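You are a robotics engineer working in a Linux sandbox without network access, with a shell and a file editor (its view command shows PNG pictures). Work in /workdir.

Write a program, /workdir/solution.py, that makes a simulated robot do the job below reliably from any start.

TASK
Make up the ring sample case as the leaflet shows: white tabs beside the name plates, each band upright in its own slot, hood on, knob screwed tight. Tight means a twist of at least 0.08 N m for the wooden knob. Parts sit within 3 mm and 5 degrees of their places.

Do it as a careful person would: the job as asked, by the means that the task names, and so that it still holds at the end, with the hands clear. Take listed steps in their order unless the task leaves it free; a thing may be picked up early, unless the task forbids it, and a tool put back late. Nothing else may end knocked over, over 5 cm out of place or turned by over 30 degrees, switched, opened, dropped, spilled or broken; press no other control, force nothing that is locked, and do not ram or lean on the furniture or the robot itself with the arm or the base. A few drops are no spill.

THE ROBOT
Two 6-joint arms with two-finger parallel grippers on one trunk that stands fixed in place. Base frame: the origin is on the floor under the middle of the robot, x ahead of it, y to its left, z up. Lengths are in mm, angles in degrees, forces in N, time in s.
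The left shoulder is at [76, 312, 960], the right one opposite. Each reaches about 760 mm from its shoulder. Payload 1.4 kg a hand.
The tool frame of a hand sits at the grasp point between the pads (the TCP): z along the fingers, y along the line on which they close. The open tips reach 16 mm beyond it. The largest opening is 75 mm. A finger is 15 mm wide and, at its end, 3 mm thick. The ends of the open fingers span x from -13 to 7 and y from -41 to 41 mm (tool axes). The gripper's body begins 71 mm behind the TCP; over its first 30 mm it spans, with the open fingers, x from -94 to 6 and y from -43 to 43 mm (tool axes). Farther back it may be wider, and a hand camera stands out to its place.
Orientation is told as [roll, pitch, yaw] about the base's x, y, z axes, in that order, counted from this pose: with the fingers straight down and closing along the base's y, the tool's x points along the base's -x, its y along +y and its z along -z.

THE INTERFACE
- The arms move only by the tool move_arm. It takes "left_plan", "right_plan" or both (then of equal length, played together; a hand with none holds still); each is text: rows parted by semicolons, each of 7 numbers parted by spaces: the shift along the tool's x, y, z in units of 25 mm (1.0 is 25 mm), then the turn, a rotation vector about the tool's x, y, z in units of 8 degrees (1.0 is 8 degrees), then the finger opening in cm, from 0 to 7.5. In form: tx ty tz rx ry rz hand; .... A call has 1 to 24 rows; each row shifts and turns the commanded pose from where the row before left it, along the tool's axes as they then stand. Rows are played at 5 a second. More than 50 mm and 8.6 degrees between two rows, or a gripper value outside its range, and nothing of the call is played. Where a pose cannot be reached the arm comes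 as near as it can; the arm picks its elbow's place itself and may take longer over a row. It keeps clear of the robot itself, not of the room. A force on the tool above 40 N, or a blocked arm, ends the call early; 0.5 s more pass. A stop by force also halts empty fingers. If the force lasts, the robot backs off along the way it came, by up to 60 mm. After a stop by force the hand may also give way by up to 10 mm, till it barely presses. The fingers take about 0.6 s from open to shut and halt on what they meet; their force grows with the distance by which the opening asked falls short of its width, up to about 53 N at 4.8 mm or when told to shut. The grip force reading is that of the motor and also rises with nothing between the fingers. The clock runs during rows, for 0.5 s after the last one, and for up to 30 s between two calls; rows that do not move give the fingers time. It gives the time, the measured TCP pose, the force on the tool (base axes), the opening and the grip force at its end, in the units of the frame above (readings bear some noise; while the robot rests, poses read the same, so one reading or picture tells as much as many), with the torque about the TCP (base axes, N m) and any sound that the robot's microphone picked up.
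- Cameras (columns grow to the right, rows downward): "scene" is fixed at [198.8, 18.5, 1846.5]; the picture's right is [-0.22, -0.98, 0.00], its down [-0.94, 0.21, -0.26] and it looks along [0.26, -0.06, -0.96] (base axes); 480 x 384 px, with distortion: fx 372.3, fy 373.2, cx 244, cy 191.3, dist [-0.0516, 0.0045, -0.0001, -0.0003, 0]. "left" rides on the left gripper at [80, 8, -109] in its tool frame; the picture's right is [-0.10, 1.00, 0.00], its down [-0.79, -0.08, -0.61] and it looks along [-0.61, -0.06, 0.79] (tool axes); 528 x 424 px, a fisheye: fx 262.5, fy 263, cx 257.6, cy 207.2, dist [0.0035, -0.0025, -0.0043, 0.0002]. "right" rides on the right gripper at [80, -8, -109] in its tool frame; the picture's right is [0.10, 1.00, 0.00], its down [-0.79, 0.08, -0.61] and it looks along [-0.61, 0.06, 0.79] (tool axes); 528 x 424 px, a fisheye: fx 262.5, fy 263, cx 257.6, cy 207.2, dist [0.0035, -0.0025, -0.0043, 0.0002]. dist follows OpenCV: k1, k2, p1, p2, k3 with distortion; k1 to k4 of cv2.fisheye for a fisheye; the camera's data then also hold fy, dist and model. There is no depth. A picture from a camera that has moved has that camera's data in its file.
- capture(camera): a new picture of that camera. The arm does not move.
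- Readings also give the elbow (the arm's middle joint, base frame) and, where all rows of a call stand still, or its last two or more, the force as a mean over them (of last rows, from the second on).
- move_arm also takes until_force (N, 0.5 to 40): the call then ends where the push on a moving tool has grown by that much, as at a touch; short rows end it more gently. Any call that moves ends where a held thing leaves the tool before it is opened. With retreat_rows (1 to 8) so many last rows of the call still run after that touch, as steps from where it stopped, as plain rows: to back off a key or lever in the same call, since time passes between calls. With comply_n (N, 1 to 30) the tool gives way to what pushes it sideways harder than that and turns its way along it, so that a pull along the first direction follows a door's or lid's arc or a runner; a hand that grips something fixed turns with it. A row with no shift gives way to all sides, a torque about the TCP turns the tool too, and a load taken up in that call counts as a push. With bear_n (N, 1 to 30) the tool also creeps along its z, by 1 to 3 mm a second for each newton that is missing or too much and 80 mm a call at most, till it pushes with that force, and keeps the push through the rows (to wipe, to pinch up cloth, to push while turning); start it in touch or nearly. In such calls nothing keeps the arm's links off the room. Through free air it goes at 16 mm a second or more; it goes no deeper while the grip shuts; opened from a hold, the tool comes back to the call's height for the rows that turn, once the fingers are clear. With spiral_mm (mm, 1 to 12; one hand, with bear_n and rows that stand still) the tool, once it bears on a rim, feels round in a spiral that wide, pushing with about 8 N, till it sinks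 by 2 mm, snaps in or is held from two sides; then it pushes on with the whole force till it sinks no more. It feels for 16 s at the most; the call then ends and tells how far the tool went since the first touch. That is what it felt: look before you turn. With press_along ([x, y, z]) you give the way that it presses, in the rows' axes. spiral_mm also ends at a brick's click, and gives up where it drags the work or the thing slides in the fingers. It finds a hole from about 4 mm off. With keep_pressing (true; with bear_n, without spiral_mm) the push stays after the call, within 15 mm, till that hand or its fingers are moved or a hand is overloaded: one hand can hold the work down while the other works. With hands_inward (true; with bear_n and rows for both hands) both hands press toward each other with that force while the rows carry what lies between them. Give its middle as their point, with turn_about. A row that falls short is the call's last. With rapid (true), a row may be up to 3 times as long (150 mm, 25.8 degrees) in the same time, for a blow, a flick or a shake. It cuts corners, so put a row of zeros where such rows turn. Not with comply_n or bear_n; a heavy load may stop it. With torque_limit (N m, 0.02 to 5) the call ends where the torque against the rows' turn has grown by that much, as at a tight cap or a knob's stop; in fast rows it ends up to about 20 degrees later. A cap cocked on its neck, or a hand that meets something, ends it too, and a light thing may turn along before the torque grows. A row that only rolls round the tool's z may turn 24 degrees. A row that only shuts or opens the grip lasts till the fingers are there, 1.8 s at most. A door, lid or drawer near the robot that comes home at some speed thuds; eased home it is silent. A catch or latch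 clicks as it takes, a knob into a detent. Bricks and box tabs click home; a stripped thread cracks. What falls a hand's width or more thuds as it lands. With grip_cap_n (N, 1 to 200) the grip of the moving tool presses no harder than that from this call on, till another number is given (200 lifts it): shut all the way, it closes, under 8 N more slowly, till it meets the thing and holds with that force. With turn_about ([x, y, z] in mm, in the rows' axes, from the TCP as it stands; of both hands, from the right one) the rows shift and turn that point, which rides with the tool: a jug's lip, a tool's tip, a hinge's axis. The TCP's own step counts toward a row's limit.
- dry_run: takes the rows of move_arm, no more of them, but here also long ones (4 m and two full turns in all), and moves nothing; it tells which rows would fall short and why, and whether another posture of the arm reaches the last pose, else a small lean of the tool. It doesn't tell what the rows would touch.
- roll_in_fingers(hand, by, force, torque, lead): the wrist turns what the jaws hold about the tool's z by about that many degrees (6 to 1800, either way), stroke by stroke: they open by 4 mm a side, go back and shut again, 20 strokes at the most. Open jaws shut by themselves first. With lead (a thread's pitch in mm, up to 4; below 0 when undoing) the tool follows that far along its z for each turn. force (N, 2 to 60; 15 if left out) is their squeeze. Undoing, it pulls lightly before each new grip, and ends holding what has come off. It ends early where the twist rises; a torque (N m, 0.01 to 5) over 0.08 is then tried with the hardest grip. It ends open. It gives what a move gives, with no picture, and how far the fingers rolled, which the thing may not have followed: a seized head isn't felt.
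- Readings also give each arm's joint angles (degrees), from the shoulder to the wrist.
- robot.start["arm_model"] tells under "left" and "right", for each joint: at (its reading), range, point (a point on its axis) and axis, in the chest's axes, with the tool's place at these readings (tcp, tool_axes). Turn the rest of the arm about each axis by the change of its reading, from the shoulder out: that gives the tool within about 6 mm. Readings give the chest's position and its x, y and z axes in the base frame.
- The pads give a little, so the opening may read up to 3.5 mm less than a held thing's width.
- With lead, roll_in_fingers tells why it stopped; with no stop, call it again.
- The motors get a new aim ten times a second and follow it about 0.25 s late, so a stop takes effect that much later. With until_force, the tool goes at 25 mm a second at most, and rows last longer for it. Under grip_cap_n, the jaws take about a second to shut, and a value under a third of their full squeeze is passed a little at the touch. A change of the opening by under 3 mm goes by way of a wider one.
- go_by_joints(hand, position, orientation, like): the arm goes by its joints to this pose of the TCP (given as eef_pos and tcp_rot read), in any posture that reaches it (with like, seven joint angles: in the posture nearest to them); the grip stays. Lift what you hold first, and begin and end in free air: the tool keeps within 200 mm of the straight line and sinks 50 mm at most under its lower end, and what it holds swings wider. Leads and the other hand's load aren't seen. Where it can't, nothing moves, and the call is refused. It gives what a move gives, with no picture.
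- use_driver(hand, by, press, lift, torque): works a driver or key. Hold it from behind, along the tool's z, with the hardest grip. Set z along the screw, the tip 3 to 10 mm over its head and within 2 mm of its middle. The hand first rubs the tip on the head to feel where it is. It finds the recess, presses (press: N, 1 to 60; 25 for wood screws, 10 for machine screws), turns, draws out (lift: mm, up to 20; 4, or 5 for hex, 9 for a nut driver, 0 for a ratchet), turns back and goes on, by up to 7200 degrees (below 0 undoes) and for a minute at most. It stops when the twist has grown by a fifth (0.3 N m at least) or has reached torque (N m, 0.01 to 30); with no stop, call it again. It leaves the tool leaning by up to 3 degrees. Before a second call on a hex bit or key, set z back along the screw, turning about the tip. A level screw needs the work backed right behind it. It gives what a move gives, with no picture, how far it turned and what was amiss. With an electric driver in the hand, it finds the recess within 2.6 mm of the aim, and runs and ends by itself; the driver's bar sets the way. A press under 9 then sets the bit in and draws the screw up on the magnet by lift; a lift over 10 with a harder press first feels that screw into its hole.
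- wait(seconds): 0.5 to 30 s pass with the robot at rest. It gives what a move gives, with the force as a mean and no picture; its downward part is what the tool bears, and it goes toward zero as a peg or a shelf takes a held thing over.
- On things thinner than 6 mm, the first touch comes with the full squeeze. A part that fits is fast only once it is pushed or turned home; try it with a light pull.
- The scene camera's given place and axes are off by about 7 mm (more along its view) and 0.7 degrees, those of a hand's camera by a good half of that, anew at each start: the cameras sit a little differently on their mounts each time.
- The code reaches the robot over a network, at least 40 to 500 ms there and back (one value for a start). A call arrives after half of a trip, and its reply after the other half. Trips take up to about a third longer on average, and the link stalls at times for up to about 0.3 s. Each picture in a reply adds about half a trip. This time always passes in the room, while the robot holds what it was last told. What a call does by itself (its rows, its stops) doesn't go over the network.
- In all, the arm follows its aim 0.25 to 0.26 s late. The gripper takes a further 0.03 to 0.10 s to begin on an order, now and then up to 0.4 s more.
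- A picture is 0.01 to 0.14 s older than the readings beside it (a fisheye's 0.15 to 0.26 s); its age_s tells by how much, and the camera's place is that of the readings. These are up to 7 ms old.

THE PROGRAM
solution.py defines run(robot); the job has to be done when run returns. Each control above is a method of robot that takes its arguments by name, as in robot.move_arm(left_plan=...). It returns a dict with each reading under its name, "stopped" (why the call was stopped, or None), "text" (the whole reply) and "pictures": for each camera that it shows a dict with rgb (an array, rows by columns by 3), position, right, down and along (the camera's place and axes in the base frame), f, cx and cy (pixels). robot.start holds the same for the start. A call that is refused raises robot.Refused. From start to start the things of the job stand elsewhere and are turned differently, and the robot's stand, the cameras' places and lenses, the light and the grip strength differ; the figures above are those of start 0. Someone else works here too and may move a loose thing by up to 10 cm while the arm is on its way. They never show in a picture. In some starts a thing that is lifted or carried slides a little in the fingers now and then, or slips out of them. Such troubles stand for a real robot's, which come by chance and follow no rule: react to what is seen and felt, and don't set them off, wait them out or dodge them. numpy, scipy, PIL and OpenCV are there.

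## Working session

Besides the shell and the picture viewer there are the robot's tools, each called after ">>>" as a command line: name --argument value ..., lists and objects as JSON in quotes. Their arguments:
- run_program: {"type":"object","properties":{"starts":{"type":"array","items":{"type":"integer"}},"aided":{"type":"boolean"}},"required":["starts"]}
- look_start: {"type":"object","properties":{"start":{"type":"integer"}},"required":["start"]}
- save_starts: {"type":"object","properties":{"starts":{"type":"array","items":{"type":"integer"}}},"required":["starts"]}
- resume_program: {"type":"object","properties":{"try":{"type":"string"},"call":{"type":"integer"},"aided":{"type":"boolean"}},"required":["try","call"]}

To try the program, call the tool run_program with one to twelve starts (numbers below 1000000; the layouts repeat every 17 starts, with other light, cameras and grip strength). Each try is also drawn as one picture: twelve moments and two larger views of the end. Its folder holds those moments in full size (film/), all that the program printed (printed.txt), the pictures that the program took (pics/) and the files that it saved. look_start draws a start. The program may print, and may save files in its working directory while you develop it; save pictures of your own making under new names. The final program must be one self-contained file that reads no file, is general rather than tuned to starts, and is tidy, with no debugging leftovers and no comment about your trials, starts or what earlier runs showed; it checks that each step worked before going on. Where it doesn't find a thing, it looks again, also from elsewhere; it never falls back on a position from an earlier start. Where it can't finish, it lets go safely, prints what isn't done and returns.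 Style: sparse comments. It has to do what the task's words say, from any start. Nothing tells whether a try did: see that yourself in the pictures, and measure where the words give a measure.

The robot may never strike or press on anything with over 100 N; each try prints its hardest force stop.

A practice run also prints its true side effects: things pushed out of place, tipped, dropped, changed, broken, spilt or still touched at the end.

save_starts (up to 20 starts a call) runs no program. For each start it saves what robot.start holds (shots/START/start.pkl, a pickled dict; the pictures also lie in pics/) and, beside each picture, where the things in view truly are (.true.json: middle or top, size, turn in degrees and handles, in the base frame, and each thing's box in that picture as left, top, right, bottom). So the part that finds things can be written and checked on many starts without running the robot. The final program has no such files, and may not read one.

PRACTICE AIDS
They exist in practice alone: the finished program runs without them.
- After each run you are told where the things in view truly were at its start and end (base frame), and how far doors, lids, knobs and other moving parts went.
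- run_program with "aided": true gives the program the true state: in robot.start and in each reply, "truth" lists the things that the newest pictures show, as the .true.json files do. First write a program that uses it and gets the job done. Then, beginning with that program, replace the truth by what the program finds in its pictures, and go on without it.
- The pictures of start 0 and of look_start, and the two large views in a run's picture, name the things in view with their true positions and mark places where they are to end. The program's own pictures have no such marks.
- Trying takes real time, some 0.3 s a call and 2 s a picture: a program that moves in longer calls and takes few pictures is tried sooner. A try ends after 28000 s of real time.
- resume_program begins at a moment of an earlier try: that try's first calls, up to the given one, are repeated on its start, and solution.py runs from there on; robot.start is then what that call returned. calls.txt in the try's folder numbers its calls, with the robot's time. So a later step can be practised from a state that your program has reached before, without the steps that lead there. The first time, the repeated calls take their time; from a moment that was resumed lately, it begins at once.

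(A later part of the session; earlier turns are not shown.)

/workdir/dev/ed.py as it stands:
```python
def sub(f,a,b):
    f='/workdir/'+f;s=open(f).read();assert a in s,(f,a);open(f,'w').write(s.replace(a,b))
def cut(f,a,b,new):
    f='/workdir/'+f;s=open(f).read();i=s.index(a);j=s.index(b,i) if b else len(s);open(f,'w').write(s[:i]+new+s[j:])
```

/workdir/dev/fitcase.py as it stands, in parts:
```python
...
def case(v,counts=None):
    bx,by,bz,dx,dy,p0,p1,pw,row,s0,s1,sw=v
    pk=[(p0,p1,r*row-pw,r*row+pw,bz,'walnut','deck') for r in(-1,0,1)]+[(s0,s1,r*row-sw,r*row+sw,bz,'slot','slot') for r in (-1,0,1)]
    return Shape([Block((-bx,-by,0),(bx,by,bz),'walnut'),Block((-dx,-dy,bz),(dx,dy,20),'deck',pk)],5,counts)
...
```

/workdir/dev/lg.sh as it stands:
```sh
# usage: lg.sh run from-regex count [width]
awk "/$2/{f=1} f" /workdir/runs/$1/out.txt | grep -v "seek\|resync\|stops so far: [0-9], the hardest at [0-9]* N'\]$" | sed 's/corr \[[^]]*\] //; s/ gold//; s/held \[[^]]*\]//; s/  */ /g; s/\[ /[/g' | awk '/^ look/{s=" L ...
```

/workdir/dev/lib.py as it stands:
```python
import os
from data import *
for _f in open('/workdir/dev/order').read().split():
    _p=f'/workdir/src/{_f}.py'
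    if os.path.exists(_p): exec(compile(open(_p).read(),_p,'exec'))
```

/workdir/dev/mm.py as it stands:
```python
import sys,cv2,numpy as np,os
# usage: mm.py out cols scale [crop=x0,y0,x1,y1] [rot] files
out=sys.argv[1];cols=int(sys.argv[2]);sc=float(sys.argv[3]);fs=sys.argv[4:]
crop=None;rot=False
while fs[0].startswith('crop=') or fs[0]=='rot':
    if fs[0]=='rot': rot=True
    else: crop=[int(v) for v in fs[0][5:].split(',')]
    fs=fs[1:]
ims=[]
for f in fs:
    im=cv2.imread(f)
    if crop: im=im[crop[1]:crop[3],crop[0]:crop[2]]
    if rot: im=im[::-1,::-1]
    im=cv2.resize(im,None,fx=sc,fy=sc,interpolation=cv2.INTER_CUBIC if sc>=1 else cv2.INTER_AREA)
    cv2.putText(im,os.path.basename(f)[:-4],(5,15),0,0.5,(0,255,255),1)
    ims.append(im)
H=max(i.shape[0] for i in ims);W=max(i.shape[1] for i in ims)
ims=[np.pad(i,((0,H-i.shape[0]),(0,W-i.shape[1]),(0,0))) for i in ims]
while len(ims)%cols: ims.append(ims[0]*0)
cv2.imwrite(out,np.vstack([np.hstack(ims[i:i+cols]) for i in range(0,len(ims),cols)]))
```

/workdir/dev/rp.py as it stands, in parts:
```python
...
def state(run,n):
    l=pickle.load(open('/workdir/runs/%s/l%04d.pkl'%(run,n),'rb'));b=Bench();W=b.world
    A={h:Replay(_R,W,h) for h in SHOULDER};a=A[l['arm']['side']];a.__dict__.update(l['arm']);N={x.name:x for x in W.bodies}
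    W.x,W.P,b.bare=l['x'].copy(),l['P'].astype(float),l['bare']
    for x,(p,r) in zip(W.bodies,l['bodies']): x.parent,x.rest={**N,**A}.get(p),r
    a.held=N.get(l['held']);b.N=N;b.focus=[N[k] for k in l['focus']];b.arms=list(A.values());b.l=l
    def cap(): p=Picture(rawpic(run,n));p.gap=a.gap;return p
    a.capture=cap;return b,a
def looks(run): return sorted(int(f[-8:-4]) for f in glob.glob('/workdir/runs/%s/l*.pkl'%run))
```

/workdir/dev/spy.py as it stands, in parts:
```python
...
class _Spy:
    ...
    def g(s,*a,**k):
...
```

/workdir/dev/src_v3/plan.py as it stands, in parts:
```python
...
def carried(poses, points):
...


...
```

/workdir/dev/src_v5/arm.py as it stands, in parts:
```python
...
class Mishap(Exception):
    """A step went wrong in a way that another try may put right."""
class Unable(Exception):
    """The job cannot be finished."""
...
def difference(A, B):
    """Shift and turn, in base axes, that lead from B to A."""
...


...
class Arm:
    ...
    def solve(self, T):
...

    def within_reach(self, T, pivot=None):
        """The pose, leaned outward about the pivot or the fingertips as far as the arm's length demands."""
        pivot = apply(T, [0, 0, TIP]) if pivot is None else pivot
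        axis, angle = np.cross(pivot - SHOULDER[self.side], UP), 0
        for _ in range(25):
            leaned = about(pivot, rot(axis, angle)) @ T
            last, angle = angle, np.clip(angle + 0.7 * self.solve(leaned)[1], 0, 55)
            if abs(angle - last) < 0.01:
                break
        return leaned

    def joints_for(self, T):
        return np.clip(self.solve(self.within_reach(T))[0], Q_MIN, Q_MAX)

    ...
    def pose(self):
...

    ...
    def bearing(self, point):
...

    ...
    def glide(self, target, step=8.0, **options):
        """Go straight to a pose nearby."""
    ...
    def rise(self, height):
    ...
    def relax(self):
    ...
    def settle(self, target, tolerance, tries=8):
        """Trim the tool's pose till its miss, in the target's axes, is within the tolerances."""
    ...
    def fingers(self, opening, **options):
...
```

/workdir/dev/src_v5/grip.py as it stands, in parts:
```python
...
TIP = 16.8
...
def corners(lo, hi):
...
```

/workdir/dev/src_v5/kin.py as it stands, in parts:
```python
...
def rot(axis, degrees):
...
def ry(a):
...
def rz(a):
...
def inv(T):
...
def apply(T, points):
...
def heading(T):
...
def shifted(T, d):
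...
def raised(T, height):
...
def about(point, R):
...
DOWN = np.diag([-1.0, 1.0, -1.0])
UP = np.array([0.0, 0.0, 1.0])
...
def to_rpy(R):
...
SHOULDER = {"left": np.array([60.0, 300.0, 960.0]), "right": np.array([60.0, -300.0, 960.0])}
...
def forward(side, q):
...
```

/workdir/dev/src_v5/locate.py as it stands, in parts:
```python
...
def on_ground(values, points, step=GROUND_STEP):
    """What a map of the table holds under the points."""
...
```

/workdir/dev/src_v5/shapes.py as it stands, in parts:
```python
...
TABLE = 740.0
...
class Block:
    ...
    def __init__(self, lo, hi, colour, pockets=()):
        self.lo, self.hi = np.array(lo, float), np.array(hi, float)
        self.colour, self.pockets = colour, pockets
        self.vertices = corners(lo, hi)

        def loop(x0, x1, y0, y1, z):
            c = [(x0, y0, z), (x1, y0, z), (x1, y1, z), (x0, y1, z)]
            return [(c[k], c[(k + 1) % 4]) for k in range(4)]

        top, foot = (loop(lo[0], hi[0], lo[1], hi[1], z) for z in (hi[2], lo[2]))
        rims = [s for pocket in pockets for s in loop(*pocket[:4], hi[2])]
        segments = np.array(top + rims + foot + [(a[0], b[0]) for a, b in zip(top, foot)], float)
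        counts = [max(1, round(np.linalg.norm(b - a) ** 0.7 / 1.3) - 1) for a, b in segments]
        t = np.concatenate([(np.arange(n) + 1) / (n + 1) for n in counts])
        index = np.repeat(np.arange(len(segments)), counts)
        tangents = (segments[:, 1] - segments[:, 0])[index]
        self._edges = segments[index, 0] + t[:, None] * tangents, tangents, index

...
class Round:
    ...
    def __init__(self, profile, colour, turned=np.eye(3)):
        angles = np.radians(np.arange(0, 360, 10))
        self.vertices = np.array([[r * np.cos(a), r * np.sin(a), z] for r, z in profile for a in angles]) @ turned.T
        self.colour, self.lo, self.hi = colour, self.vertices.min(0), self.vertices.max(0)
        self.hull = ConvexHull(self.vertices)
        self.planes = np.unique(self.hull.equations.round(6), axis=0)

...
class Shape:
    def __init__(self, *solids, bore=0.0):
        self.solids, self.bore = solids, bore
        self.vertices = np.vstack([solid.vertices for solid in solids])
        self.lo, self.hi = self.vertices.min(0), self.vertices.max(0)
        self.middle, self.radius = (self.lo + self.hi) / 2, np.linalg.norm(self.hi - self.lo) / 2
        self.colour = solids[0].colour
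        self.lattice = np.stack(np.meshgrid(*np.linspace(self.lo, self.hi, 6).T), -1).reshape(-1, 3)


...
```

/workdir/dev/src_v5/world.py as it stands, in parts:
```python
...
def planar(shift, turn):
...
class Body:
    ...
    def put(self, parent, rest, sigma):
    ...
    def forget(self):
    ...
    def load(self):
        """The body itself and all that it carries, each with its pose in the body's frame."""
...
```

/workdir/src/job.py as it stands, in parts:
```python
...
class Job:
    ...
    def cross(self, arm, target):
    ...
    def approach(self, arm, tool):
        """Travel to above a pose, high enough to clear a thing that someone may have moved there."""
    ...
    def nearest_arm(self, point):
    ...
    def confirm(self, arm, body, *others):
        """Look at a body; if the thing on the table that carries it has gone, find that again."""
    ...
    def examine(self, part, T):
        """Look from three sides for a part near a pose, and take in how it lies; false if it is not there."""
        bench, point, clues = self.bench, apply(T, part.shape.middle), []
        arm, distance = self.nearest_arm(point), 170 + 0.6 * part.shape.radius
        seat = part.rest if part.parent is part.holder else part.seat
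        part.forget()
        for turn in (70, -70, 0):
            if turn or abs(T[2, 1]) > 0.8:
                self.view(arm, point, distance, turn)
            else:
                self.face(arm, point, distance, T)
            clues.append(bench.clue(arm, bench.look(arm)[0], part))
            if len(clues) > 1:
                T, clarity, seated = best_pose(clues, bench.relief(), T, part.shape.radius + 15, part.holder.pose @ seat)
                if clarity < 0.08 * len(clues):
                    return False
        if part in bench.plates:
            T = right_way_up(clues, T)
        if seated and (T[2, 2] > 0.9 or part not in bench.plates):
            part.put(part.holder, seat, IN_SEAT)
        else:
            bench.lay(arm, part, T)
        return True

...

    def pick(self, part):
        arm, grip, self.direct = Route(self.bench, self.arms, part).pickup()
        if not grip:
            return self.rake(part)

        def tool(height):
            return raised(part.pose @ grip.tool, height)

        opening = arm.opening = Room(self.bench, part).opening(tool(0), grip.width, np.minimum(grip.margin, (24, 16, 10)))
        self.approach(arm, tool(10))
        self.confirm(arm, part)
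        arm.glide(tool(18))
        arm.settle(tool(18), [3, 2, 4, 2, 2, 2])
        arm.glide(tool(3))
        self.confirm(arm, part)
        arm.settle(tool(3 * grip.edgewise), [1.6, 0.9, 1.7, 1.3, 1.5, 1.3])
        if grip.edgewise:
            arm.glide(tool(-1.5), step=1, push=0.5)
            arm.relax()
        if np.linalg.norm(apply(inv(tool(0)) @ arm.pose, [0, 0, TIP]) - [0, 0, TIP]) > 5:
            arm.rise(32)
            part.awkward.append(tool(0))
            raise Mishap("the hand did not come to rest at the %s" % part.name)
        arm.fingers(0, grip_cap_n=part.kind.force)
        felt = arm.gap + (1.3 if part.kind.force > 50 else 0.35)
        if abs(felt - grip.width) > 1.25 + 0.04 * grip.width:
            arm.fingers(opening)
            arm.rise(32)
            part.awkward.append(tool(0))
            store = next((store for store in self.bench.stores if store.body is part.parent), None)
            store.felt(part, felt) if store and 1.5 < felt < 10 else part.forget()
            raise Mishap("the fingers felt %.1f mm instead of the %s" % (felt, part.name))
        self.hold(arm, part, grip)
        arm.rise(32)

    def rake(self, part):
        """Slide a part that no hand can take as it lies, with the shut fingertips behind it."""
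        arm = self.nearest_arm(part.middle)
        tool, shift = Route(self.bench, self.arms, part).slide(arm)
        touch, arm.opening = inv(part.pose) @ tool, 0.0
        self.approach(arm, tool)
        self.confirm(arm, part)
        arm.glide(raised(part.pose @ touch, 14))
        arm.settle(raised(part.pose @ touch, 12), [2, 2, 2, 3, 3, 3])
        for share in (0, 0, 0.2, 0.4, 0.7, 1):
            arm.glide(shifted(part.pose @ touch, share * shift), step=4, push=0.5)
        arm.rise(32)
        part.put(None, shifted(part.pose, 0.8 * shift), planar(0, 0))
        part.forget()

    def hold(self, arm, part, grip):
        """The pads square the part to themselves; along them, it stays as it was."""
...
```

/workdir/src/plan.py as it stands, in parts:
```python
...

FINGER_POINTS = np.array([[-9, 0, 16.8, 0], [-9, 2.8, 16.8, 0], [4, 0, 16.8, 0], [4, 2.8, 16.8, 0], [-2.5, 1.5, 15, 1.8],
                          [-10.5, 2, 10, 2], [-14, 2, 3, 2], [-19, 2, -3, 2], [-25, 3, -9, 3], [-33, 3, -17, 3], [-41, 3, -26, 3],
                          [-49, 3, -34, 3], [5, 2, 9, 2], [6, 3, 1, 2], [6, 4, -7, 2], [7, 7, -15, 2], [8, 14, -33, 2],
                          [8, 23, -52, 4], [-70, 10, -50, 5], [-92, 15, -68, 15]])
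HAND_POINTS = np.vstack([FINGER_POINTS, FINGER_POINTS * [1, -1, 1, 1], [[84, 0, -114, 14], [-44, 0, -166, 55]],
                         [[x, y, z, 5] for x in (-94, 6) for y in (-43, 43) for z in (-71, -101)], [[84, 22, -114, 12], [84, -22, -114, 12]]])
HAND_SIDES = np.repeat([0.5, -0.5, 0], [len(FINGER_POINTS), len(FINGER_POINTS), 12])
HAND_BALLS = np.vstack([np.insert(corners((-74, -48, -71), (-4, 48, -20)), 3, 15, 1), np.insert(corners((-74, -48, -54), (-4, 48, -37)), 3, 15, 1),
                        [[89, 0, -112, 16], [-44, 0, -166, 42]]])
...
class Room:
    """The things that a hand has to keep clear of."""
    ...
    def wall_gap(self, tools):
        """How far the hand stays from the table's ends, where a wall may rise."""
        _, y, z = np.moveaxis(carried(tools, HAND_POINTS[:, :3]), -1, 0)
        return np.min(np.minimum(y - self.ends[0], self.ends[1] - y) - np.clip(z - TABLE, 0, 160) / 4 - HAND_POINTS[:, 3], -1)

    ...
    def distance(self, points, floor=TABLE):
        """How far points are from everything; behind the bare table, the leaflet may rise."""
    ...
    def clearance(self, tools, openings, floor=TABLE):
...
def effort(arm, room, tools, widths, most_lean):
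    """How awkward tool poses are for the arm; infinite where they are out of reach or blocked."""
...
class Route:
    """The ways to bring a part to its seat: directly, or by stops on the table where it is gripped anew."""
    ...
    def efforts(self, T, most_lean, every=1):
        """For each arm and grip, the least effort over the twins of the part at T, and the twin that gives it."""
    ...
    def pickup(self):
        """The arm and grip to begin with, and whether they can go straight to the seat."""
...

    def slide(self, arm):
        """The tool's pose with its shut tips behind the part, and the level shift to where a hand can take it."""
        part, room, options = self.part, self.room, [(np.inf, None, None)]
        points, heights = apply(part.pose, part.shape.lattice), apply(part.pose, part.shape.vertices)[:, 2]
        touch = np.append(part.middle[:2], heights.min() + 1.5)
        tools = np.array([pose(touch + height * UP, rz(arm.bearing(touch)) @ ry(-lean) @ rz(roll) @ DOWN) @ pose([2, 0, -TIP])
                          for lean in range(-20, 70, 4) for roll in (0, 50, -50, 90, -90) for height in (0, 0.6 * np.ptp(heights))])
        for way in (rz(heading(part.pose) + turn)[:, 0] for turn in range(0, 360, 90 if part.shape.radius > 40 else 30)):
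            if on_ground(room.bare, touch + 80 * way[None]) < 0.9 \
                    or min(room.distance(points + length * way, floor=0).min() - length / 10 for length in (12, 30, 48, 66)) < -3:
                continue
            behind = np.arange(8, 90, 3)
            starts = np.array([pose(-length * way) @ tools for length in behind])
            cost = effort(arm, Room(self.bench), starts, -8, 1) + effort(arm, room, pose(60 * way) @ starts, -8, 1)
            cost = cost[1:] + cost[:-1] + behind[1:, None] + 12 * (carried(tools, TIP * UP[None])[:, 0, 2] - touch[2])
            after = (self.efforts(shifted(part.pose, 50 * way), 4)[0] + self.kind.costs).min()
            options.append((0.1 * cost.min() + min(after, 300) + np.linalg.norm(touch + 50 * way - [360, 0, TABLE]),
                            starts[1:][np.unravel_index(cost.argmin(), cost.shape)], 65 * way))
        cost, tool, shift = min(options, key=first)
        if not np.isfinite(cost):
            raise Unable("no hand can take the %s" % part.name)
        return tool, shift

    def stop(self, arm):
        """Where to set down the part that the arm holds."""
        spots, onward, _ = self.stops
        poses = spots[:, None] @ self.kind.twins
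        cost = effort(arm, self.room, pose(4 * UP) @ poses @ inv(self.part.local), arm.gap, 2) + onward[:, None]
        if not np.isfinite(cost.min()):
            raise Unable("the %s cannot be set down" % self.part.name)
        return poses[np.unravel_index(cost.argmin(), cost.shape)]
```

```bash
cd /workdir; for s in 119 136 102; do echo == $s; grep -E "slide|plan|Trying|pose 3|stop |END" runs/033_start$s/out.txt | cut -c1-150; done; cd dev; sh lg.sh 031_start130 '===== medium yellow' 200 150 | grep -v "enc\|pose [12]" | head -50
```

```text
== 119
  slide [ 60.    0.  -88.2] [-63.  -15.9   0. ]
   pose 3 [752.  318.3 750. ] up [0. 0. 1.] clarity 0.88 
  plan left w 15.5 DETOUR at [752.  318.3 750. ] rpy [  0.  -45.   17.6] lean 2.2 room 11.5 cpu 5
Trying again: the green bar was hard to see
  plan left w 15.5 DETOUR at [752.2 318.  751.1] rpy [  0.2 -45.1  15.6] lean 2.1 room 12.9 cpu 5
  stop [528. 160. 740.] up [0. 0. 1.] rpy [ -0.  -47.8 -75. ]
Trying again: the green bar slipped out of the fingers
   pose 3 [530.6 157.3 750. ] up [0. 0. 1.] clarity 0.73 
  plan left w 30 direct at [530.6 157.3 750. ] rpy [  0.  -35.   12.6] lean -29.2 room 9.6 cpu 0
   pose 3 [523.4 -21.1 766.1] up [-0.1 -0.   1. ] clarity 0.85 
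  plan right w 30 direct at [523.4 -21.1 766.1] rpy [  0.4 -34.1  92. ] lean -7.6 room 5.6 cpu 0
END 193 cpu 86
== 136
  slide [ 60.    0.  -88.3] [-63.1 -15.8   0. ]
   pose 3 [748.8 316.2 750. ] up [0. 0. 1.] clarity 0.94 
  plan left w 15.5 DETOUR at [748.8 316.2 750. ] rpy [  0.  -45.   15.1] lean 1.8 room 11.3 cpu 5
  stop [552. 160. 740.] up [0. 0. 1.] rpy [  0.  -47.4 -74. ]
  plan left w 30 direct at [547.2 161.2 750.6] rpy [ -0.  -35.   17.2] lean -24.8 room 10.2 cpu 0
END 131 cpu 53
== 102
  slide [ 60.    0.  -88.1] [-63.2 -15.2   0. ]
   pose 3 [752.4 318.3 750. ] up [0. 0. 1.] clarity 0.93 
  plan left w 15.5 DETOUR at [752.4 318.3 750. ] rpy [ -0.  -45.   15.5] lean 2.8 room 11.9 cpu 5
  stop [528. 176. 740.] up [0. 0. 1.] rpy [  0.  -46.7 -80. ]
  plan left w 30 direct at [525.3 176.8 750.8] rpy [  0.  -35.   11.4] lean -31.9 room 10.4 cpu 0
END 142 cpu 55
===== medium yellow band call 697 t 1463 cpu 241
 plan left w 5.5 direct at [560.7 279.3 756. ] rpy [-0. 0. 92.1] lean -5.7 room 3.5 cpu 0
 L701l myband:0.58 L704l myband:0.66 grip 5.3 16.4 q [4.4 64.5 53.3 66.8 -2. 90.4]
 INJECTED DROP of medium yellow band
Trying again: the medium yellow band slipped out of the fingers
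 -- recover medium yellow band call 712 t 1495 cpu 242
 L725l knob:0.91 pose 3 [466.2 113.6 762.8] up [0. 1. 0.] clarity 0.50 
 plan left w 21 DETOUR at [466.2 113.6 762.8] rpy [0. -53. -104.8] lean -17.1 room 0.0 cpu 12
 L728l myband:0.78 L731l myband:0.65 grip 24.1 11.0 q [-8.4 55.4 79.4 56.7 -54.7 -95.5]
Trying again: the fingers felt 24.5 mm instead of the medium yellow band
 -- recover medium yellow band call 738 t 1570 cpu 267
 L751l knob:0.94 pose 3 [467.2 113.8 762.6] up [-0. 1. 0.] clarity 0.70 
 plan left w 21 DETOUR at [467.2 113.8 762.6] rpy [-0.1 36.9 89.7] lean -27.8 room -0.4 cpu 9
 L754l knob:0.91 myband:0.53 L757l knob:0.75 myband:0.42 settle False 8 [-1.6 5.8 -14. 2.7 0.5 0.6] -> [-2.5 5.6 -13.4 2.2 -0.2 0.4]
Trying again: the hand did not come to rest at the medium yellow band
 plan left w 21 DETOUR at [468. 114.3 762.9] rpy [0.2 -53. -48.4] lean -53.3 room -1.3 cpu 12
 L772l L776l settle False 8 [-7.7 3.9 -10.4 1. 2.2 0.3] -> [-10.4 4.7 -7.9 1. 2.6 0.4]
Trying again: the hand did not come to rest at the medium yellow band
 plan left w 21 DETOUR at [468. 113.9 762.9] rpy [-0.1 36.9 65.7] lean -9.7 room -1.4 cpu 11
 L791l knob:0.83 myband:0.18 L794l knob:0.83 myband:0.22 grip 24.1 12.3 q [-5.5 65.9 64.9 66.7 -36.5 70.7]
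Trying again: the fingers felt 24.5 mm instead of the medium yellow band
 -- recover medium yellow band call 802 t 1751 cpu 313
 L815l knob:0.91 pose 3 [468.2 114.4 762.8] up [-0. 1. 0.] clarity 0.72 
 plan right w 21 DETOUR at [468.2 114.4 762.8] rpy [-0.2 37.1 151.4] lean 5.9 room -0.7 cpu 10
 L820r knob:0.89 myband:0.36 L823r knob:0.89 myband:0.32 settle False 8 [-2.8 0.2 -11.2 0. 1.1 0.3] -> [-4.9 -2.3 -10.2 -0.9 2. 0.3]
Trying again: the hand did not come to rest at the medium yellow band
 plan left w 21 DETOUR at [468.5 114.6 763.1] rpy [0.3 -52.9 -82.7] lean -35.4 room -0.6 cpu 11
 L840l myband:0.50 L843l myband:0.43 grip 24.8 9.9 q [-9.2 42. 107. 13.8 -50.4 -59.4]
Trying again: the fingers felt 25.2 mm instead of the medium yellow band
 -- recover medium yellow band call 849 t 1901 cpu 348
 L862l knob:0.90 pose 3 [468.6 113.1 762.7] up [0. 1. 0.] clarity 0.72 
 plan left w 21 direct at [468.6 113.1 762.7] rpy [-0. -43. 28.1] lean -34.6 room -1.4 cpu 11
 L865l myband:0.69 settle False 8 [-5.5 1.4 -5.9 0.5 1.4 -0.2] -> [-4.2 3.7 -5.5 0.2 1.2 0. ]
 L876l settle False 8 [-9.3 4.6 -10. 1.2 2.3 -0.2] -> [-8.1 2.3 -6.7 0.1 1.8 -0.7]
Trying again: the hand did not come to rest at the medium yellow band
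 plan left w 21 direct at [468.3 113.3 762.5] rpy [-0.1 -42.8 70.2] lean -8.1 room -0.3 cpu 12
 L890l myband:0.57 settle True 8 [-3.2 1.3 -5.2 0.2 0.9 0.1] -> [-2.7 -0.2 -5.1 -0.4 0.3 0.3]
 L901l myband:0.65 settle False 8 [-3.4 2.1 -19.5 -1.1 0.9 1. ] -> [-3.8 2. -19.6 -1.6 0.6 0.6]
Trying again: the hand did not come to rest at the medium yellow band
 plan right w 21 DETOUR at [468. 113.7 762.3] rpy [-1.7 -51.6 71.5] lean -23.7 room -1.6 cpu 12
 L918r myband:0.78 settle False 8 [-0.4 -2.5 -4.8 -0.7 0.7 -0.1] -> [-3. -3.1 -5. -0.7 1. 0.1]
 L929r myband:0.67 settle False 8 [-6. -12.3 -19.5 -3.8 2.7 -1.2] -> [-10.4 -9.3 -19.5 -2.9 2.8 0. ]
Trying again: the hand did not come to rest at the medium yellow band
 plan left w 21 DETOUR at [468.4 114.2 762.2] rpy [-3.1 -54.5 -35.4] lean -56.3 room -1.5 cpu 11
 L946l L950l settle False 8 [-5.5 2.1 -9.6 0.8 1.9 -0.1] -> [-6.4 1.5 -8.5 1.2 1.7 0.5]
Trying again: the hand did not come to rest at the medium yellow band
 plan left w 21 DETOUR at [468.8 114.1 762.2] rpy [2. -55.1 -117.5] lean -5.9 room -0.8 cpu 10
 L964l myband:0.51 L967l myband:0.57 grip 23.7 14.1 q [-8.2 67.4 57.9 82. -55. -114.8]
Trying again: the fingers felt 24.1 mm instead of the medium yellow band
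 -- recover medium yellow band call 973 t 2229 cpu 423
```

```bash
cd /workdir/dev; R=/workdir/runs/031_start130; python mm.py a.png 3 0.5 $R/o0464.jpg $R/o0474.jpg $R/o0477.jpg $R/o0483.jpg $R/o0498.jpg $R/o0554.jpg
```

```text
(no output)
```

View /workdir/dev/a.png

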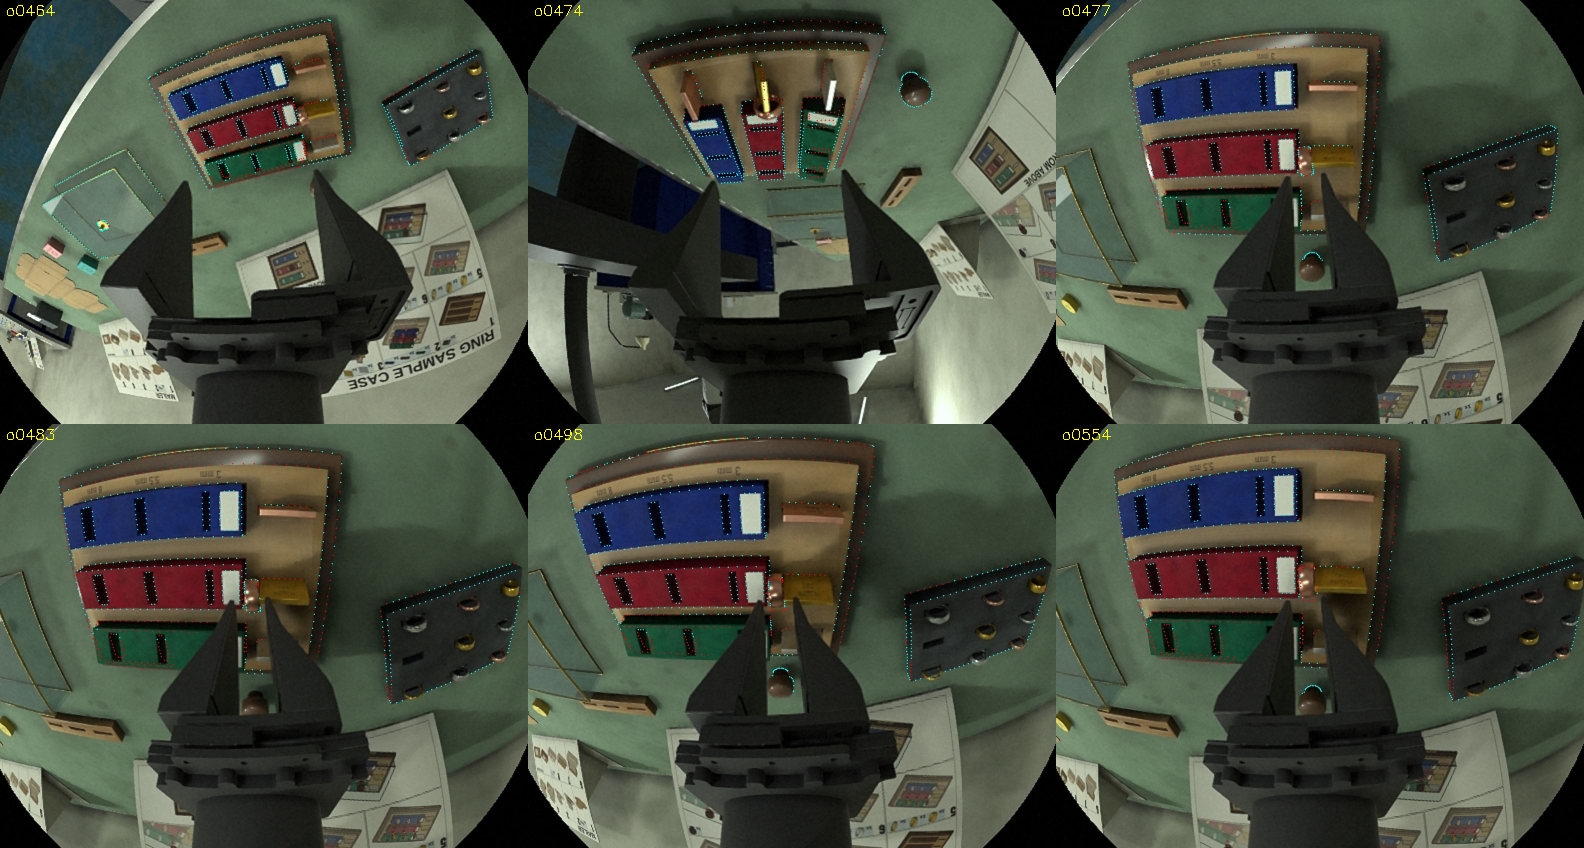

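```bash
cd /workdir/dev; cat > w11.py <<'E'
from rp import *
run=sys.argv[1];M=pickle.load(open('/workdir/runs/%s/moves.pkl'%run,'rb'))
for m in M:
    if not int(sys.argv[2])<m['n']<int(sys.argv[3]) or m['kind']!='drive': continue
    print(m['n'],m['side'][0],len(m['x']),'want',m['x'][-1],'aim',m['a'],'got',m['q'],difference(forward(m['side'],m['x'][-1]),forward(m['side'],m['l']))[:3],m['F'])
E
python w11.py 031_start130 505 522; grep -n "#" /workdir/runs/031_start116/out.txt | grep -v "stops so far: [0-9], the hardest at [0-9]* N'\]$" | cut -c1-260 | head
```

```text
507 l 5 want [-23.2  48.5  70.6  59.7  -1.2  12.1] aim [-23.3  47.8  70.1  59.9  -1.2  12.1] got [-23.2  48.3  70.8  59.7  -1.2  12.1] [ 0.4 -0.4 -0.3] [1.8, -1.3, -0.9]
508 l 3 want [-22.1  70.7  32.5  85.   -4.3  10.6] aim [-21.8  71.   31.9  85.3  -4.7  10.3] got [-22.2  74.1  28.   87.   -4.6  10.8] [0.2 2.2 9.4] [9.8, -4.2, -0.1]
510 l 1 want [-22.2  70.7  32.4  85.   -4.3  10.6] aim [-21.8  69.9  32.4  84.7  -4.   10.4] got [-22.1  70.3  33.1  84.6  -4.2  10.6] [ 0.7  1.3 -0.2] [6.0, -3.1, 0.3]
512 l 1 want [-22.2  70.7  32.4  85.   -4.3  10.6] aim [-21.8  71.1  31.9  85.3  -4.   10.5] got [-22.1  71.   31.1  85.6  -4.   10.6] [-1.8  0.7 -2.8] [-0.2, -0.1, 1.4]
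514 l 1 want [-22.2  70.7  32.4  85.   -4.3  10.6] aim [-22.   69.9  32.4  84.7  -4.6  10.5] got [-22.2  70.3  32.5  84.6  -4.3  10.6] [-1.5  2.  -1.7] [3.0, -2.3, 0.0]
516 l 1 want [-22.2  70.7  32.4  85.   -4.3  10.6] aim [-21.8  71.1  31.9  85.3  -4.6  10.6] got [-22.1  70.4  32.4  84.9  -4.4  10.6] [-1.2  1.3 -2.9] [2.1, -1.1, 0.9]
518 l 1 want [-22.2  70.7  32.4  85.   -4.3  10.6] aim [-21.9  71.1  32.2  85.3  -4.1  10.4] got [-22.   69.9  33.6  84.3  -4.3  10.6] [-0.1  0.8 -2. ] [0.8, -0.5, 0.7]
520 l 1 want [-22.2  70.7  32.4  85.   -4.3  10.6] aim [-22.   69.9  32.4  84.7  -4.   10.5] got [-22.1  69.9  33.5  84.2  -4.1  10.6] [-0.7  0.2 -1.1] [3.5, -2.2, -0.7]
39:   # 72 dry_run ['every row is in reach']
330:   # 610 move_arm ['the left tool went since the first touch: [0.0, 0.0, -0.4]']
465:   # 861 move_arm ['stops so far: 1, the hardest at 44 N', 'stopped in row 9 (right hand): the force on the tool passed its limit at 44 N (the readings are from after the stop); the commanded pose is now the me']
468:   # 864 move_arm ['stops so far: 2, the hardest at 44 N', 'stopped in row 9 (right hand): the force on the tool passed its limit at 44 N (the readings are from after the stop); the commanded pose is now the me']
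497:   # 888 move_arm ["right hand out of reach, approached as far as the arm can: row 20 (row 20: the arm would meet the robot's body; short by 10.0 mm and 0.0 degrees)", 'stops so far: 3, the hardest at 44 N', "stopped in row 21 (right hand): the arm was blo
513:   # 902 dry_run ['left hand would fall short: row 5, 8 (row 5: the arm would meet the other arm; short by 6.0 mm and 1.0 degrees; no clear posture reaches the last pose']
528:   # 915 dry_run ['every row is in reach']
842:   # 1156 move_arm ['stops so far: 3, the hardest at 44 N', 'stopped in row 24 (left hand): the held thing left the tool; the commanded pose is now the measured one']
843:   # 1157 go_by_joints ['stops so far: 3, the hardest at 44 N', 'stopped (left hand): the held thing left the tool; the commanded pose is now the measured one']
890:   # 1193 move_arm ['stops so far: 3, the hardest at 44 N', 'stopped in row 24 (left hand): the held thing left the tool; the commanded pose is now the measured one']
```

```bash
cd /workdir/dev; sed -n '455,515p' /workdir/runs/031_start116/out.txt | grep -v "stops so far: [0-9], the hardest at [0-9]* N'\]$" | cut -c1-170; python w11.py 031_start116 855 866;  python w11.py 031_start116 884 891
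```

```text
 look 837 r corr [-0.3  0.3  0.2] base:0.56 gbar:0.41 rbar:0.67 bbar:0.60 hood:0.59 strip:0.70
   pose 1 [ 360.  -160.1  752. ] up [ 0.  0. -1.] clarity 0.82 
 look 840 r corr [-0.4 -0.  -0.2] base:0.66 gbar:0.56 rbar:0.56 bbar:0.57 hood:0.67 strip:0.69
 look 844 r corr [ 0.2 -0.2  0.3] base:0.58 gbar:0.38 rbar:0.64 hood:0.76 strip:0.63
   pose 2 [ 358.4 -161.1  752. ] up [ 0.  0. -1.] clarity 0.83 
 look 848 r corr [ 0.1 -0.5  0.6] base:0.49 gbar:0.48 hood:0.53 strip:0.82
   pose 3 [ 358.6 -160.4  752. ] up [ 0.  0. -1.] clarity 0.79 
  plan right w 26 DETOUR at [ 358.6 -160.4  752. ] rpy [  0.   35.  145.9] lean -39.2 room -1.2 cpu 52
 look 851 r corr [0.6 0.5 0.4] base:0.62 gbar:0.37 rbar:0.78 bbar:0.51 hood:0.75 strip:0.66 knob:0.95
   settle False 8 [ -4.7  -3.8 -30.2   0.8   4.9  -0.1] -> [ -5.8  -4.2 -29.3   0.3   4.6   0.3]
   # 861 move_arm ['stops so far: 1, the hardest at 44 N', 'stopped in row 9 (right hand): the force on the tool passed its limit at 44 N (the readings are from after the
 look 863 r corr [-0.   0.3  0.4] base:0.51 gbar:0.39 rbar:0.78 bbar:0.51 hood:0.33 strip:0.62 knob:0.92
   # 864 move_arm ['stops so far: 2, the hardest at 44 N', 'stopped in row 9 (right hand): the force on the tool passed its limit at 44 N (the readings are from after the
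   settle False 2 [ -5.9  -3.7 -51.3   0.7   5.9   0.1] -> [ -4.7  -3.8 -51.3   1.1   5.9   0.1]
Trying again: the hand did not come to rest at the knob
  plan right w 26 DETOUR at [ 358.1 -160.9  751.8] rpy [  0.   34.7 -94.1] lean -38.6 room -1.4 cpu 52
 look 871 r corr [-0.3 -0.1 -0.2] base:0.50 gbar:0.32 rbar:0.72 hood:0.24 strip:0.77 knob:0.58
 look 874 r corr [0.1 0.9 0.2] base:0.54 gbar:0.33 hood:0.40 strip:0.55 knob:0.80
   grip 24.6 13.4 q [  0.4  37.3 131.7   9.4  35.  -97.9]
  stop [254.7 -67.9 753. ] up [0.2 1.  0. ] rpy [  0.  -54.9  84. ]
 look 881 r corr [-1.   0.5  1.6] base:0.46 hood:0.32 knob:0.65 held [ 0.  -0.6  0.4  0.8  0.  -0. ] gap 24.6
 look 883 r corr [0. 0. 0.] knob:0.46 held [ 0.1 -0.6  0.6  0.8  0.1 -0. ] gap 24.6
   # 888 move_arm ["right hand out of reach, approached as far as the arm can: row 20 (row 20: the arm would meet the robot's body; short by 10.0 mm and 0.0 degrees)", 's
 look 894 r corr [-0.6  0.9  0.2] base:0.59 rack:0.50 gbar:0.46 rbar:0.44 bbar:0.36 hood:0.33
 look 898 r corr [ 0.2 -0.7  0.5] base:0.62 gbar:0.45 bbar:0.50 hood:0.23
   pose 2 [248.  -58.6 752. ] up [ 0.  0. -1.] clarity 0.80 
 look 901 r corr [-0.2  0.   0.4] base:0.65 gbar:0.35 rbar:0.69 hood:0.22
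   pose 3 [248.3 -59.8 753. ] up [0. 1. 0.] clarity 0.80 
   # 902 dry_run ['left hand would fall short: row 5, 8 (row 5: the arm would meet the other arm; short by 6.0 mm and 1.0 degrees; no clear posture reaches the last pose'
  plan left w 26 direct at [248.3 -59.8 753. ] rpy [  0.  -50.  -86.8] lean -60.7 room 5.2 cpu 0
856 r 1 want [ 49.8  32.6 132.6  12.2 -33.9  94.7] aim [ 49.5  32.9 132.5  11.9 -33.7  94.9] got [ 50.5  28.6 132.5  14.3 -37.5  94. ] [ -6.6  -4.2 -28.4] [-11.7, -5.6, 24.1]
857 r 1 want [ 49.8  32.7 132.5  12.4 -33.9  94.6] aim [ 49.5  32.9 132.4  12.1 -33.7  94.9] got [ 50.5  28.6 132.5  14.3 -37.5  93.9] [ -6.6  -4.2 -28.4] [-10.5, -5.6, 22.3]
858 r 1 want [ 49.8  32.7 132.5  12.4 -33.9  94.6] aim [ 49.5  32.9 132.4  12.1 -33.7  94.9] got [ 50.5  28.6 132.5  14.2 -37.5  93.9] [ -6.8  -4.3 -28.3] [-11.3, -5.6, 23.4]
859 r 1 want [ 49.8  32.7 132.5  12.4 -33.9  94.6] aim [ 49.5  32.9 132.4  12.1 -33.7  94.9] got [ 50.5  28.6 132.5  14.2 -37.5  93.9] [ -6.8  -4.3 -28.5] [-9.5, -4.4, 21.4]
860 r 1 want [ 49.8  32.7 132.5  12.4 -33.9  94.6] aim [ 49.5  32.9 132.4  12.1 -33.7  94.9] got [ 50.5  28.7 132.4  14.1 -37.6  93.8] [ -7.1  -4.6 -28.3] [-10.3, -7.1, 23.6]
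862 r 6 want [ 49.8  36.  132.7   8.4 -33.8  94.9] aim [ 50.9  28.5 132.3  14.3 -39.   93.5] got [ 50.9  28.4 132.5  14.6 -39.   93.4] [ -6.2  -2.6 -47.4] [-0.2, 0.1, 0.1]
865 r 1 want [ 49.7  36.3 132.5   9.3 -33.3  94.6] aim [ 51.1  28.5 132.3  14.9 -39.5  93.1] got [ 51.2  28.5 132.4  14.9 -39.3  93.1] [ -7.5  -5.5 -50.2] [-0.2, 0.5, 0.3]
887 r 5 want [ 34.7  15.  158.7 -37.   39.2  30.1] aim [ 34.6  14.6 158.4 -36.5  39.3  30.2] got [ 34.7  15.1 158.8 -37.1  39.3  30.1] [ 1.1 -0.5  0.5] [-2.6, -0.6, -1.7]
889 r 10 want [ 75.1  50.4  83.8  66.8 -18.4  40.5] aim [ 73.7  41.3  78.5  77.9 -16.6  39.9] got [ 73.6  41.1  78.8  77.9 -16.4  39.9] [ -4.5  -1.1 -80.5] [-0.2, -1.9, -0.1]
```

```bash
cd /workdir/dev; cat > w12.py <<'E'
from rp import *
b,a=state('031_start116',863);room=Room(b,b.knob);T=a.pose
print('gap',a.gap,'tcp',T[:3,3],to_rpy(T[:3,:3]))
P=HAND_POINTS[:,:3]+(a.gap*HAND_SIDES)[:,None]*[0,1,0];d=room.distance(apply(T,P))-HAND_POINTS[:,3]
for k in np.argsort(d)[:5]: print(P[k],d[k])
for body in (b.hood,b.case):
    print(body.name,body.middle);print(apply(inv(T)@body.pose,body.shape.solids[0].vertices)[1::2])
E
python w12.py; R=/workdir/runs/031_start116; python mm.py a.png 3 0.5 $R/o0851.jpg $R/o0863.jpg $R/o0883.jpg; grep "# 888" $R/out.txt
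```

```text
gap 51.5 tcp [ 357.6 -153.1  808.4] [ -2.8  40.2 143.8]
[-70.  -35.8 -50. ] 1.9886893785593553
[-92.  -40.8 -68. ] 10.391715376751922
[-49.  -28.8 -34. ] 11.768193722198413
[-41.  -28.8 -26. ] 17.543664935344378
[-94. -43. -71.] 22.12656991564028
hood [403.8  -3.  781.3]
[[ -67.1  -32.   -40.8]
 [-138.5 -159.2  -96. ]
 [  46.8 -139.4   59.6]
 [ -24.6 -266.7    4.5]]
base [405.   -2.8 750. ]
[[ -49.7 -262.2   34. ]
 [  19.7 -140.1   86.8]
 [-159.1 -157.8  -63.6]
 [ -89.8  -35.7  -10.8]]
   # 888 move_arm ["right hand out of reach, approached as far as the arm can: row 20 (row 20: the arm would meet the robot's body; short by 10.0 mm and 0.0 degrees)", 'stops so far: 3, the hardest at 44 N', "stopped in row 21 (right hand): the arm was blocked (arm near the robot's body); the commanded pose is now the measured one"]
```

View /workdir/dev/a.png

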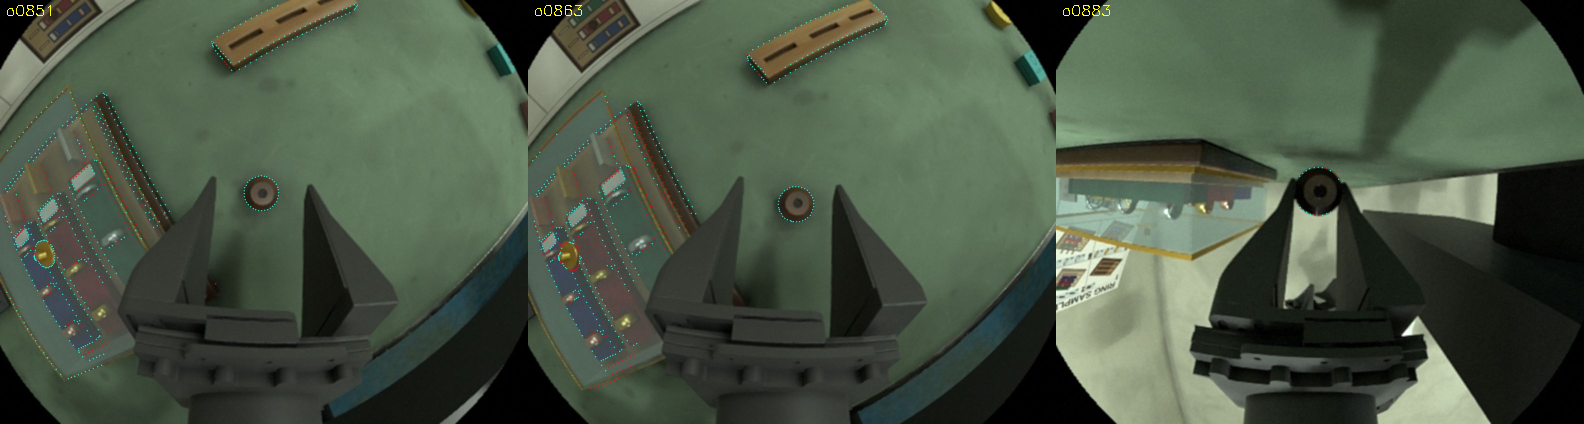

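```bash
cd /workdir/dev; python - <<'E'
from ed import *
cut('src/plan.py',"FINGER_POINTS = ","HAND_BALLS",'''FINGER_POINTS = np.vstack([[[x, y, TIP, 0] for x in (-9, 4) for y in (0, 2.8)], np.linspace([-7, 1.4, 15.4, 1.4], [2, 1.4, 15.4, 1.4], 4),
                           np.linspace([-9, 1.6, 13, 1.6], [-17, 2, -1, 2], 5), np.linspace([-20, 2.5, -5, 2.5], [-49, 3, -34, 3], 7),
                           np.linspace([3.8, 1.6, 12.5, 1.6], [6.5, 5, -12, 2], 6),
                           [[7, 9, -21, 2], [8, 14, -33, 2], [8, 23, -52, 4], [-59, 7, -43, 5], [-70, 10, -50, 5], [-92, 15, -68, 15]]])
PALM_POINTS = np.array([[84, 0, -114, 14], [84, 22, -114, 12], [84, -22, -114, 12], [-44, 0, -166, 55]]
                       + [[x, y, z, 5] for x, z in ((-94, -101), (-94, -71), (-44, -71), (6, -71), (6, -101)) for y in (-43, 0, 43)])
HAND_POINTS = np.vstack([FINGER_POINTS, FINGER_POINTS * [1, -1, 1, 1], PALM_POINTS])
HAND_SIDES = np.repeat([0.5, -0.5, 0], [len(FINGER_POINTS), len(FINGER_POINTS), len(PALM_POINTS)])
''')
sub('src/plan.py','''        _, y, z = np.moveaxis(carried(tools, HAND_POINTS[:, :3]), -1, 0)
        return np.min(np.minimum(y - self.ends[0], self.ends[1] - y) - np.clip(z - TABLE, 0, 160) / 4 - HAND_POINTS[:, 3], -1)''',
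'''        _, y, z = np.moveaxis(carried(tools, PALM_POINTS[:, :3]), -1, 0)
        return np.min(np.minimum(y - self.ends[0], self.ends[1] - y) - np.clip(z - TABLE, 0, 160) / 4 - PALM_POINTS[:, 3], -1)''')
cut('src/arm.py',"        pivot = apply(T, [0, 0, TIP]) if pivot is None","    def joints_for",'''        pivot = apply(T, [0, 0, TIP]) if pivot is None else pivot
        axis, step = np.cross(pivot - SHOULDER[self.side], UP), 8.0
        for _ in range(18 * int(self.solve(T)[1] > 0)):
            leaned = about(pivot, rot(axis, step)) @ T
            if self.solve(leaned)[1] > 0 and leaned[2, 2] < -0.25:
                T = leaned
            else:
                step /= 2
        return T

''')
sub('src/shapes.py',"        self.vertices = corners(lo, hi)\n","        self.vertices = corners(lo, hi)\n        self.lattice = np.stack(np.meshgrid(*np.linspace(lo, hi, 6).T), -1).reshape(-1, 3)\n")
sub('src/shapes.py',"        self.hull = ConvexHull(self.vertices)\n","        self.hull, self.lattice = ConvexHull(self.vertices), self.vertices[::2]\n")
sub('src/shapes.py',"        self.lattice = np.stack(np.meshgrid(*np.linspace(self.lo, self.hi, 6).T), -1).reshape(-1, 3)","        self.lattice = np.vstack([solid.lattice for solid in solids])")
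cut('src/plan.py','    def slide(self, arm):','    def stop(self, arm):','''    def slide(self, arm):
        """The tool's pose with its shut tips behind the part or in its bore, and the level shift that frees the part."""
        part, room, options = self.part, self.room, [(1e6, None, None)]
        middle, points = part.middle, apply(part.pose, part.shape.lattice)
        low, high = points[:, 2].min(), points[:, 2].max()
        if part.shape.bore and abs(part.pose[2, 1]) > 0.9:
            heights, leans, behind, slack, around = [max(high - 3.5, low + 1)], range(0, 30, 4), np.zeros(2), 3, room
        else:
            heights, leans, behind, slack, around = [low + 1.5, (low + 2 * high) / 3], range(-20, 70, 4), np.arange(8, 90, 3), 8, Room(self.bench)
        tools = np.array([pose([*middle[:2], height], rz(arm.bearing(middle)) @ ry(-lean) @ rz(roll) @ DOWN) @ pose([2, 0, -TIP])
                          for height in heights for lean in leans for roll in (0, 50, -50, 90, -90)])
        shallow = 12 * (carried(tools, TIP * UP[None])[:, 0, 2] - low)
        for way in (rz(heading(part.pose) + turn)[:, 0] for turn in range(0, 360, 90 if part.shape.radius > 40 else 20)):
            starts = np.array([pose(-length * way) @ tools for length in behind])
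            for length in range(10, 70, 10):
                if room.distance(points + length * way, floor=0).min() < -1 or on_ground(room.bare, middle + (length + 30) * way[None]) < 0.9:
                    break
                if length in (10, 30, 60):
                    cost = effort(arm, around, starts, -8, 1) + effort(arm, room, pose((length + slack) * way) @ starts, -8, 1)
                    cost = cost[1:] + cost[:-1] + behind[1:, None] + shallow
                    after = (self.efforts(shifted(part.pose, length * way), 4)[0] + self.kind.costs).min()
                    options.append((0.1 * cost.min() + min(after, 300) + np.linalg.norm(middle + length * way - [360, 0, TABLE]) / 2,
                                    starts[1:][np.unravel_index(cost.argmin(), cost.shape)], (length + slack) * way))
        return min(options, key=first)[1:]

''')
cut('src/job.py','    def pick(self, part):','        arm.fingers(0, grip_cap_n=part.kind.force)','''    def pick(self, part):
        arm, grip, self.direct = Route(self.bench, self.arms, part).pickup()
        if (not grip or len(part.awkward) > 3) and part.parent is None and self.rake(part):
            return
        if not grip:
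            raise Unable("no hand can take the %s" % part.name)

        def tool(height):
            return raised(part.pose @ grip.tool, height)

        def expect(height, tolerance):
            if np.linalg.norm(apply(inv(tool(height)) @ arm.pose, TIP * UP) - TIP * UP) > tolerance:
                arm.rise(32)
                raise Mishap("the hand did not come to rest at the %s" % part.name)

        part.awkward.append(tool(0))
        opening = arm.opening = Room(self.bench, part).opening(tool(0), grip.width, np.minimum(grip.margin, (24, 16, 9)))
        self.approach(arm, tool(10))
        self.confirm(arm, part)
        arm.glide(tool(18))
        arm.settle(tool(18), [3, 2, 4, 2, 2, 2])
        expect(18, 12)
        arm.glide(tool(3))
        self.confirm(arm, part)
        arm.settle(tool(3 * grip.edgewise), [1.6, 0.9, 1.7, 1.3, 1.5, 1.3])
        if grip.edgewise:
            arm.glide(tool(-1.5), step=1, push=0.5)
            arm.relax()
        expect(0, 5)
''')
sub('src/job.py','''            arm.rise(32)
            part.awkward.append(tool(0))
''','''            arm.rise(32)
''')
sub('src/job.py','''        self.hold(arm, part, grip)
''','''        part.awkward.clear()
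        self.hold(arm, part, grip)
''')
cut('src/job.py','    def rake(self, part):','        touch, arm.opening','''    def rake(self, part):
        """Slide a part that is hard to take as it lies with the shut fingertips; false if there is no way to."""
        arm = self.nearest_arm(part.middle)
        tool, shift = Route(self.bench, self.arms, part).slide(arm)
        if tool is None:
            return False
''')
sub('src/job.py','''        part.put(None, shifted(part.pose, 0.8 * shift), planar(0, 0))
        part.forget()
''','''        part.forget()
        part.awkward.clear()
        return True
''')
E
sh build.sh final; cat > w13.py <<'E'
from rp import *
for run,n,name in (('031_start130',477,'wide rose gold band'),('031_start130',728,'medium yellow gold band'),('031_start130',865,'medium yellow gold band'),('031_start116',851,'knob'),('033_start119',49,'green bar')):
    n=min(l for l in looks(run) if l>=n);b,a=state(run,n);p=b.N[name]
    t=time.time();R=Route(b,b.arms,p);arm,g,d=R.pickup();print(name,'in case',apply(inv(b.case.pose),p.middle),'%.0f s'%(time.time()-t))
    if g: T=p.pose@g.tool;print('  pick',arm.side,d,g.width,to_rpy(T[:3,:3]),arm.solve(T)[1],R.room.clearance(T,g.width+8),arm.solve(arm.within_reach(raised(T,45))))
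    t=time.time();T,s=R.slide(a)
    if T is not None: print('  slide',to_rpy(T[:3,:3]),(apply(T,[-2,0,TIP])-p.middle)@b.case.pose[:3,:3],s@b.case.pose[:3,:3],'%.0f s'%(time.time()-t))
E
OMP_NUM_THREADS=1 python w13.py
```

```text
wide rose gold band in case [-46.3   5.2  30.4] 0 s
  pick left True 8.0 [  0.   12.  -16.1] 2.836925166991503 -1.0205826457246645 (array([-22.7,  68.4,  34. ,  89.2,  -3.3,   9.9]), np.float64(0.0010803413618702962))
  slide [ 0.  0. 64.] [ 13.5 -29.   -8.8] [-16.   34.4   0. ] 29 s
medium yellow gold band in case [-56.8  11.7  22.8] 12 s
  pick left False 21 [   0.   -53.  -104.8] -17.13715332622989 0.005340778183608563 (array([ -8.4,  49.7,  79.2,  61.5, -54.3, -95.4]), np.float64(-13.727285957041676))
  slide [ 0.   0.  65.4] [-0.  -0.  -0.8] [ 5.2 11.9 -0. ] 3 s
medium yellow gold band in case [-56.9  12.9  22.7] 14 s
  pick left False 21 [-0.  37.  70.1] -12.653162504531446 -0.42661277438016887 (array([ -5.6,  57.8,  69.9,  66.6, -37.5,  76.1]), np.float64(-11.296605333768571))
  slide [ 0.   0.  65.4] [-0.   0.  -0.8] [ 6.6 11.2 -0. ] 3 s
knob in case [ 49.5 156.8  12. ] 79 s
  pick right False 26 [  0.   35.  -64.1] -21.78878694403326 -1.2160158581801852 (array([  2.4,  42.2, 105. ,  49.9,  32.1, -64.5]), np.float64(-18.18631950702518))
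  slide [  0.    0.  -24.9] [ 11.   23.5 -10.5] [-28.9 -61.6  -0. ] 187 sTraceback (most recent call last):
  File "/workdir/dev/w13.py", line 4, in <module>
    t=time.time();R=Route(b,b.arms,p);arm,g,d=R.pickup();print(name,'in case',apply(inv(b.case.pose),p.middle),'%.0f s'%(time.time()-t))
                                              ~~~~~~~~^^
  File "/workdir/src/plan.py", line 160, in pickup
    picks, twins = self.efforts(part.pose, min(self.kind.lean + 3, 9))
                                ^^^^^^^^^
  File "/workdir/src/world.py", line 56, in pose
    return self.parent.pose @ self.local if self.parent else self.local
                                                             ^^^^^^^^^^
  File "/workdir/src/world.py", line 52, in local
    return self.rest @ twist(self.world.x[self.block])
           ~~~~~~~~~~^~~~~~~~~~~~~~~~~~~~~~~~~~~~~~~~~
ValueError: matmul: Input operand 0 does not have enough dimensions (has 0, gufunc core with signature (n?,k),(k,m?)->(n?,m?) requires 1)
```

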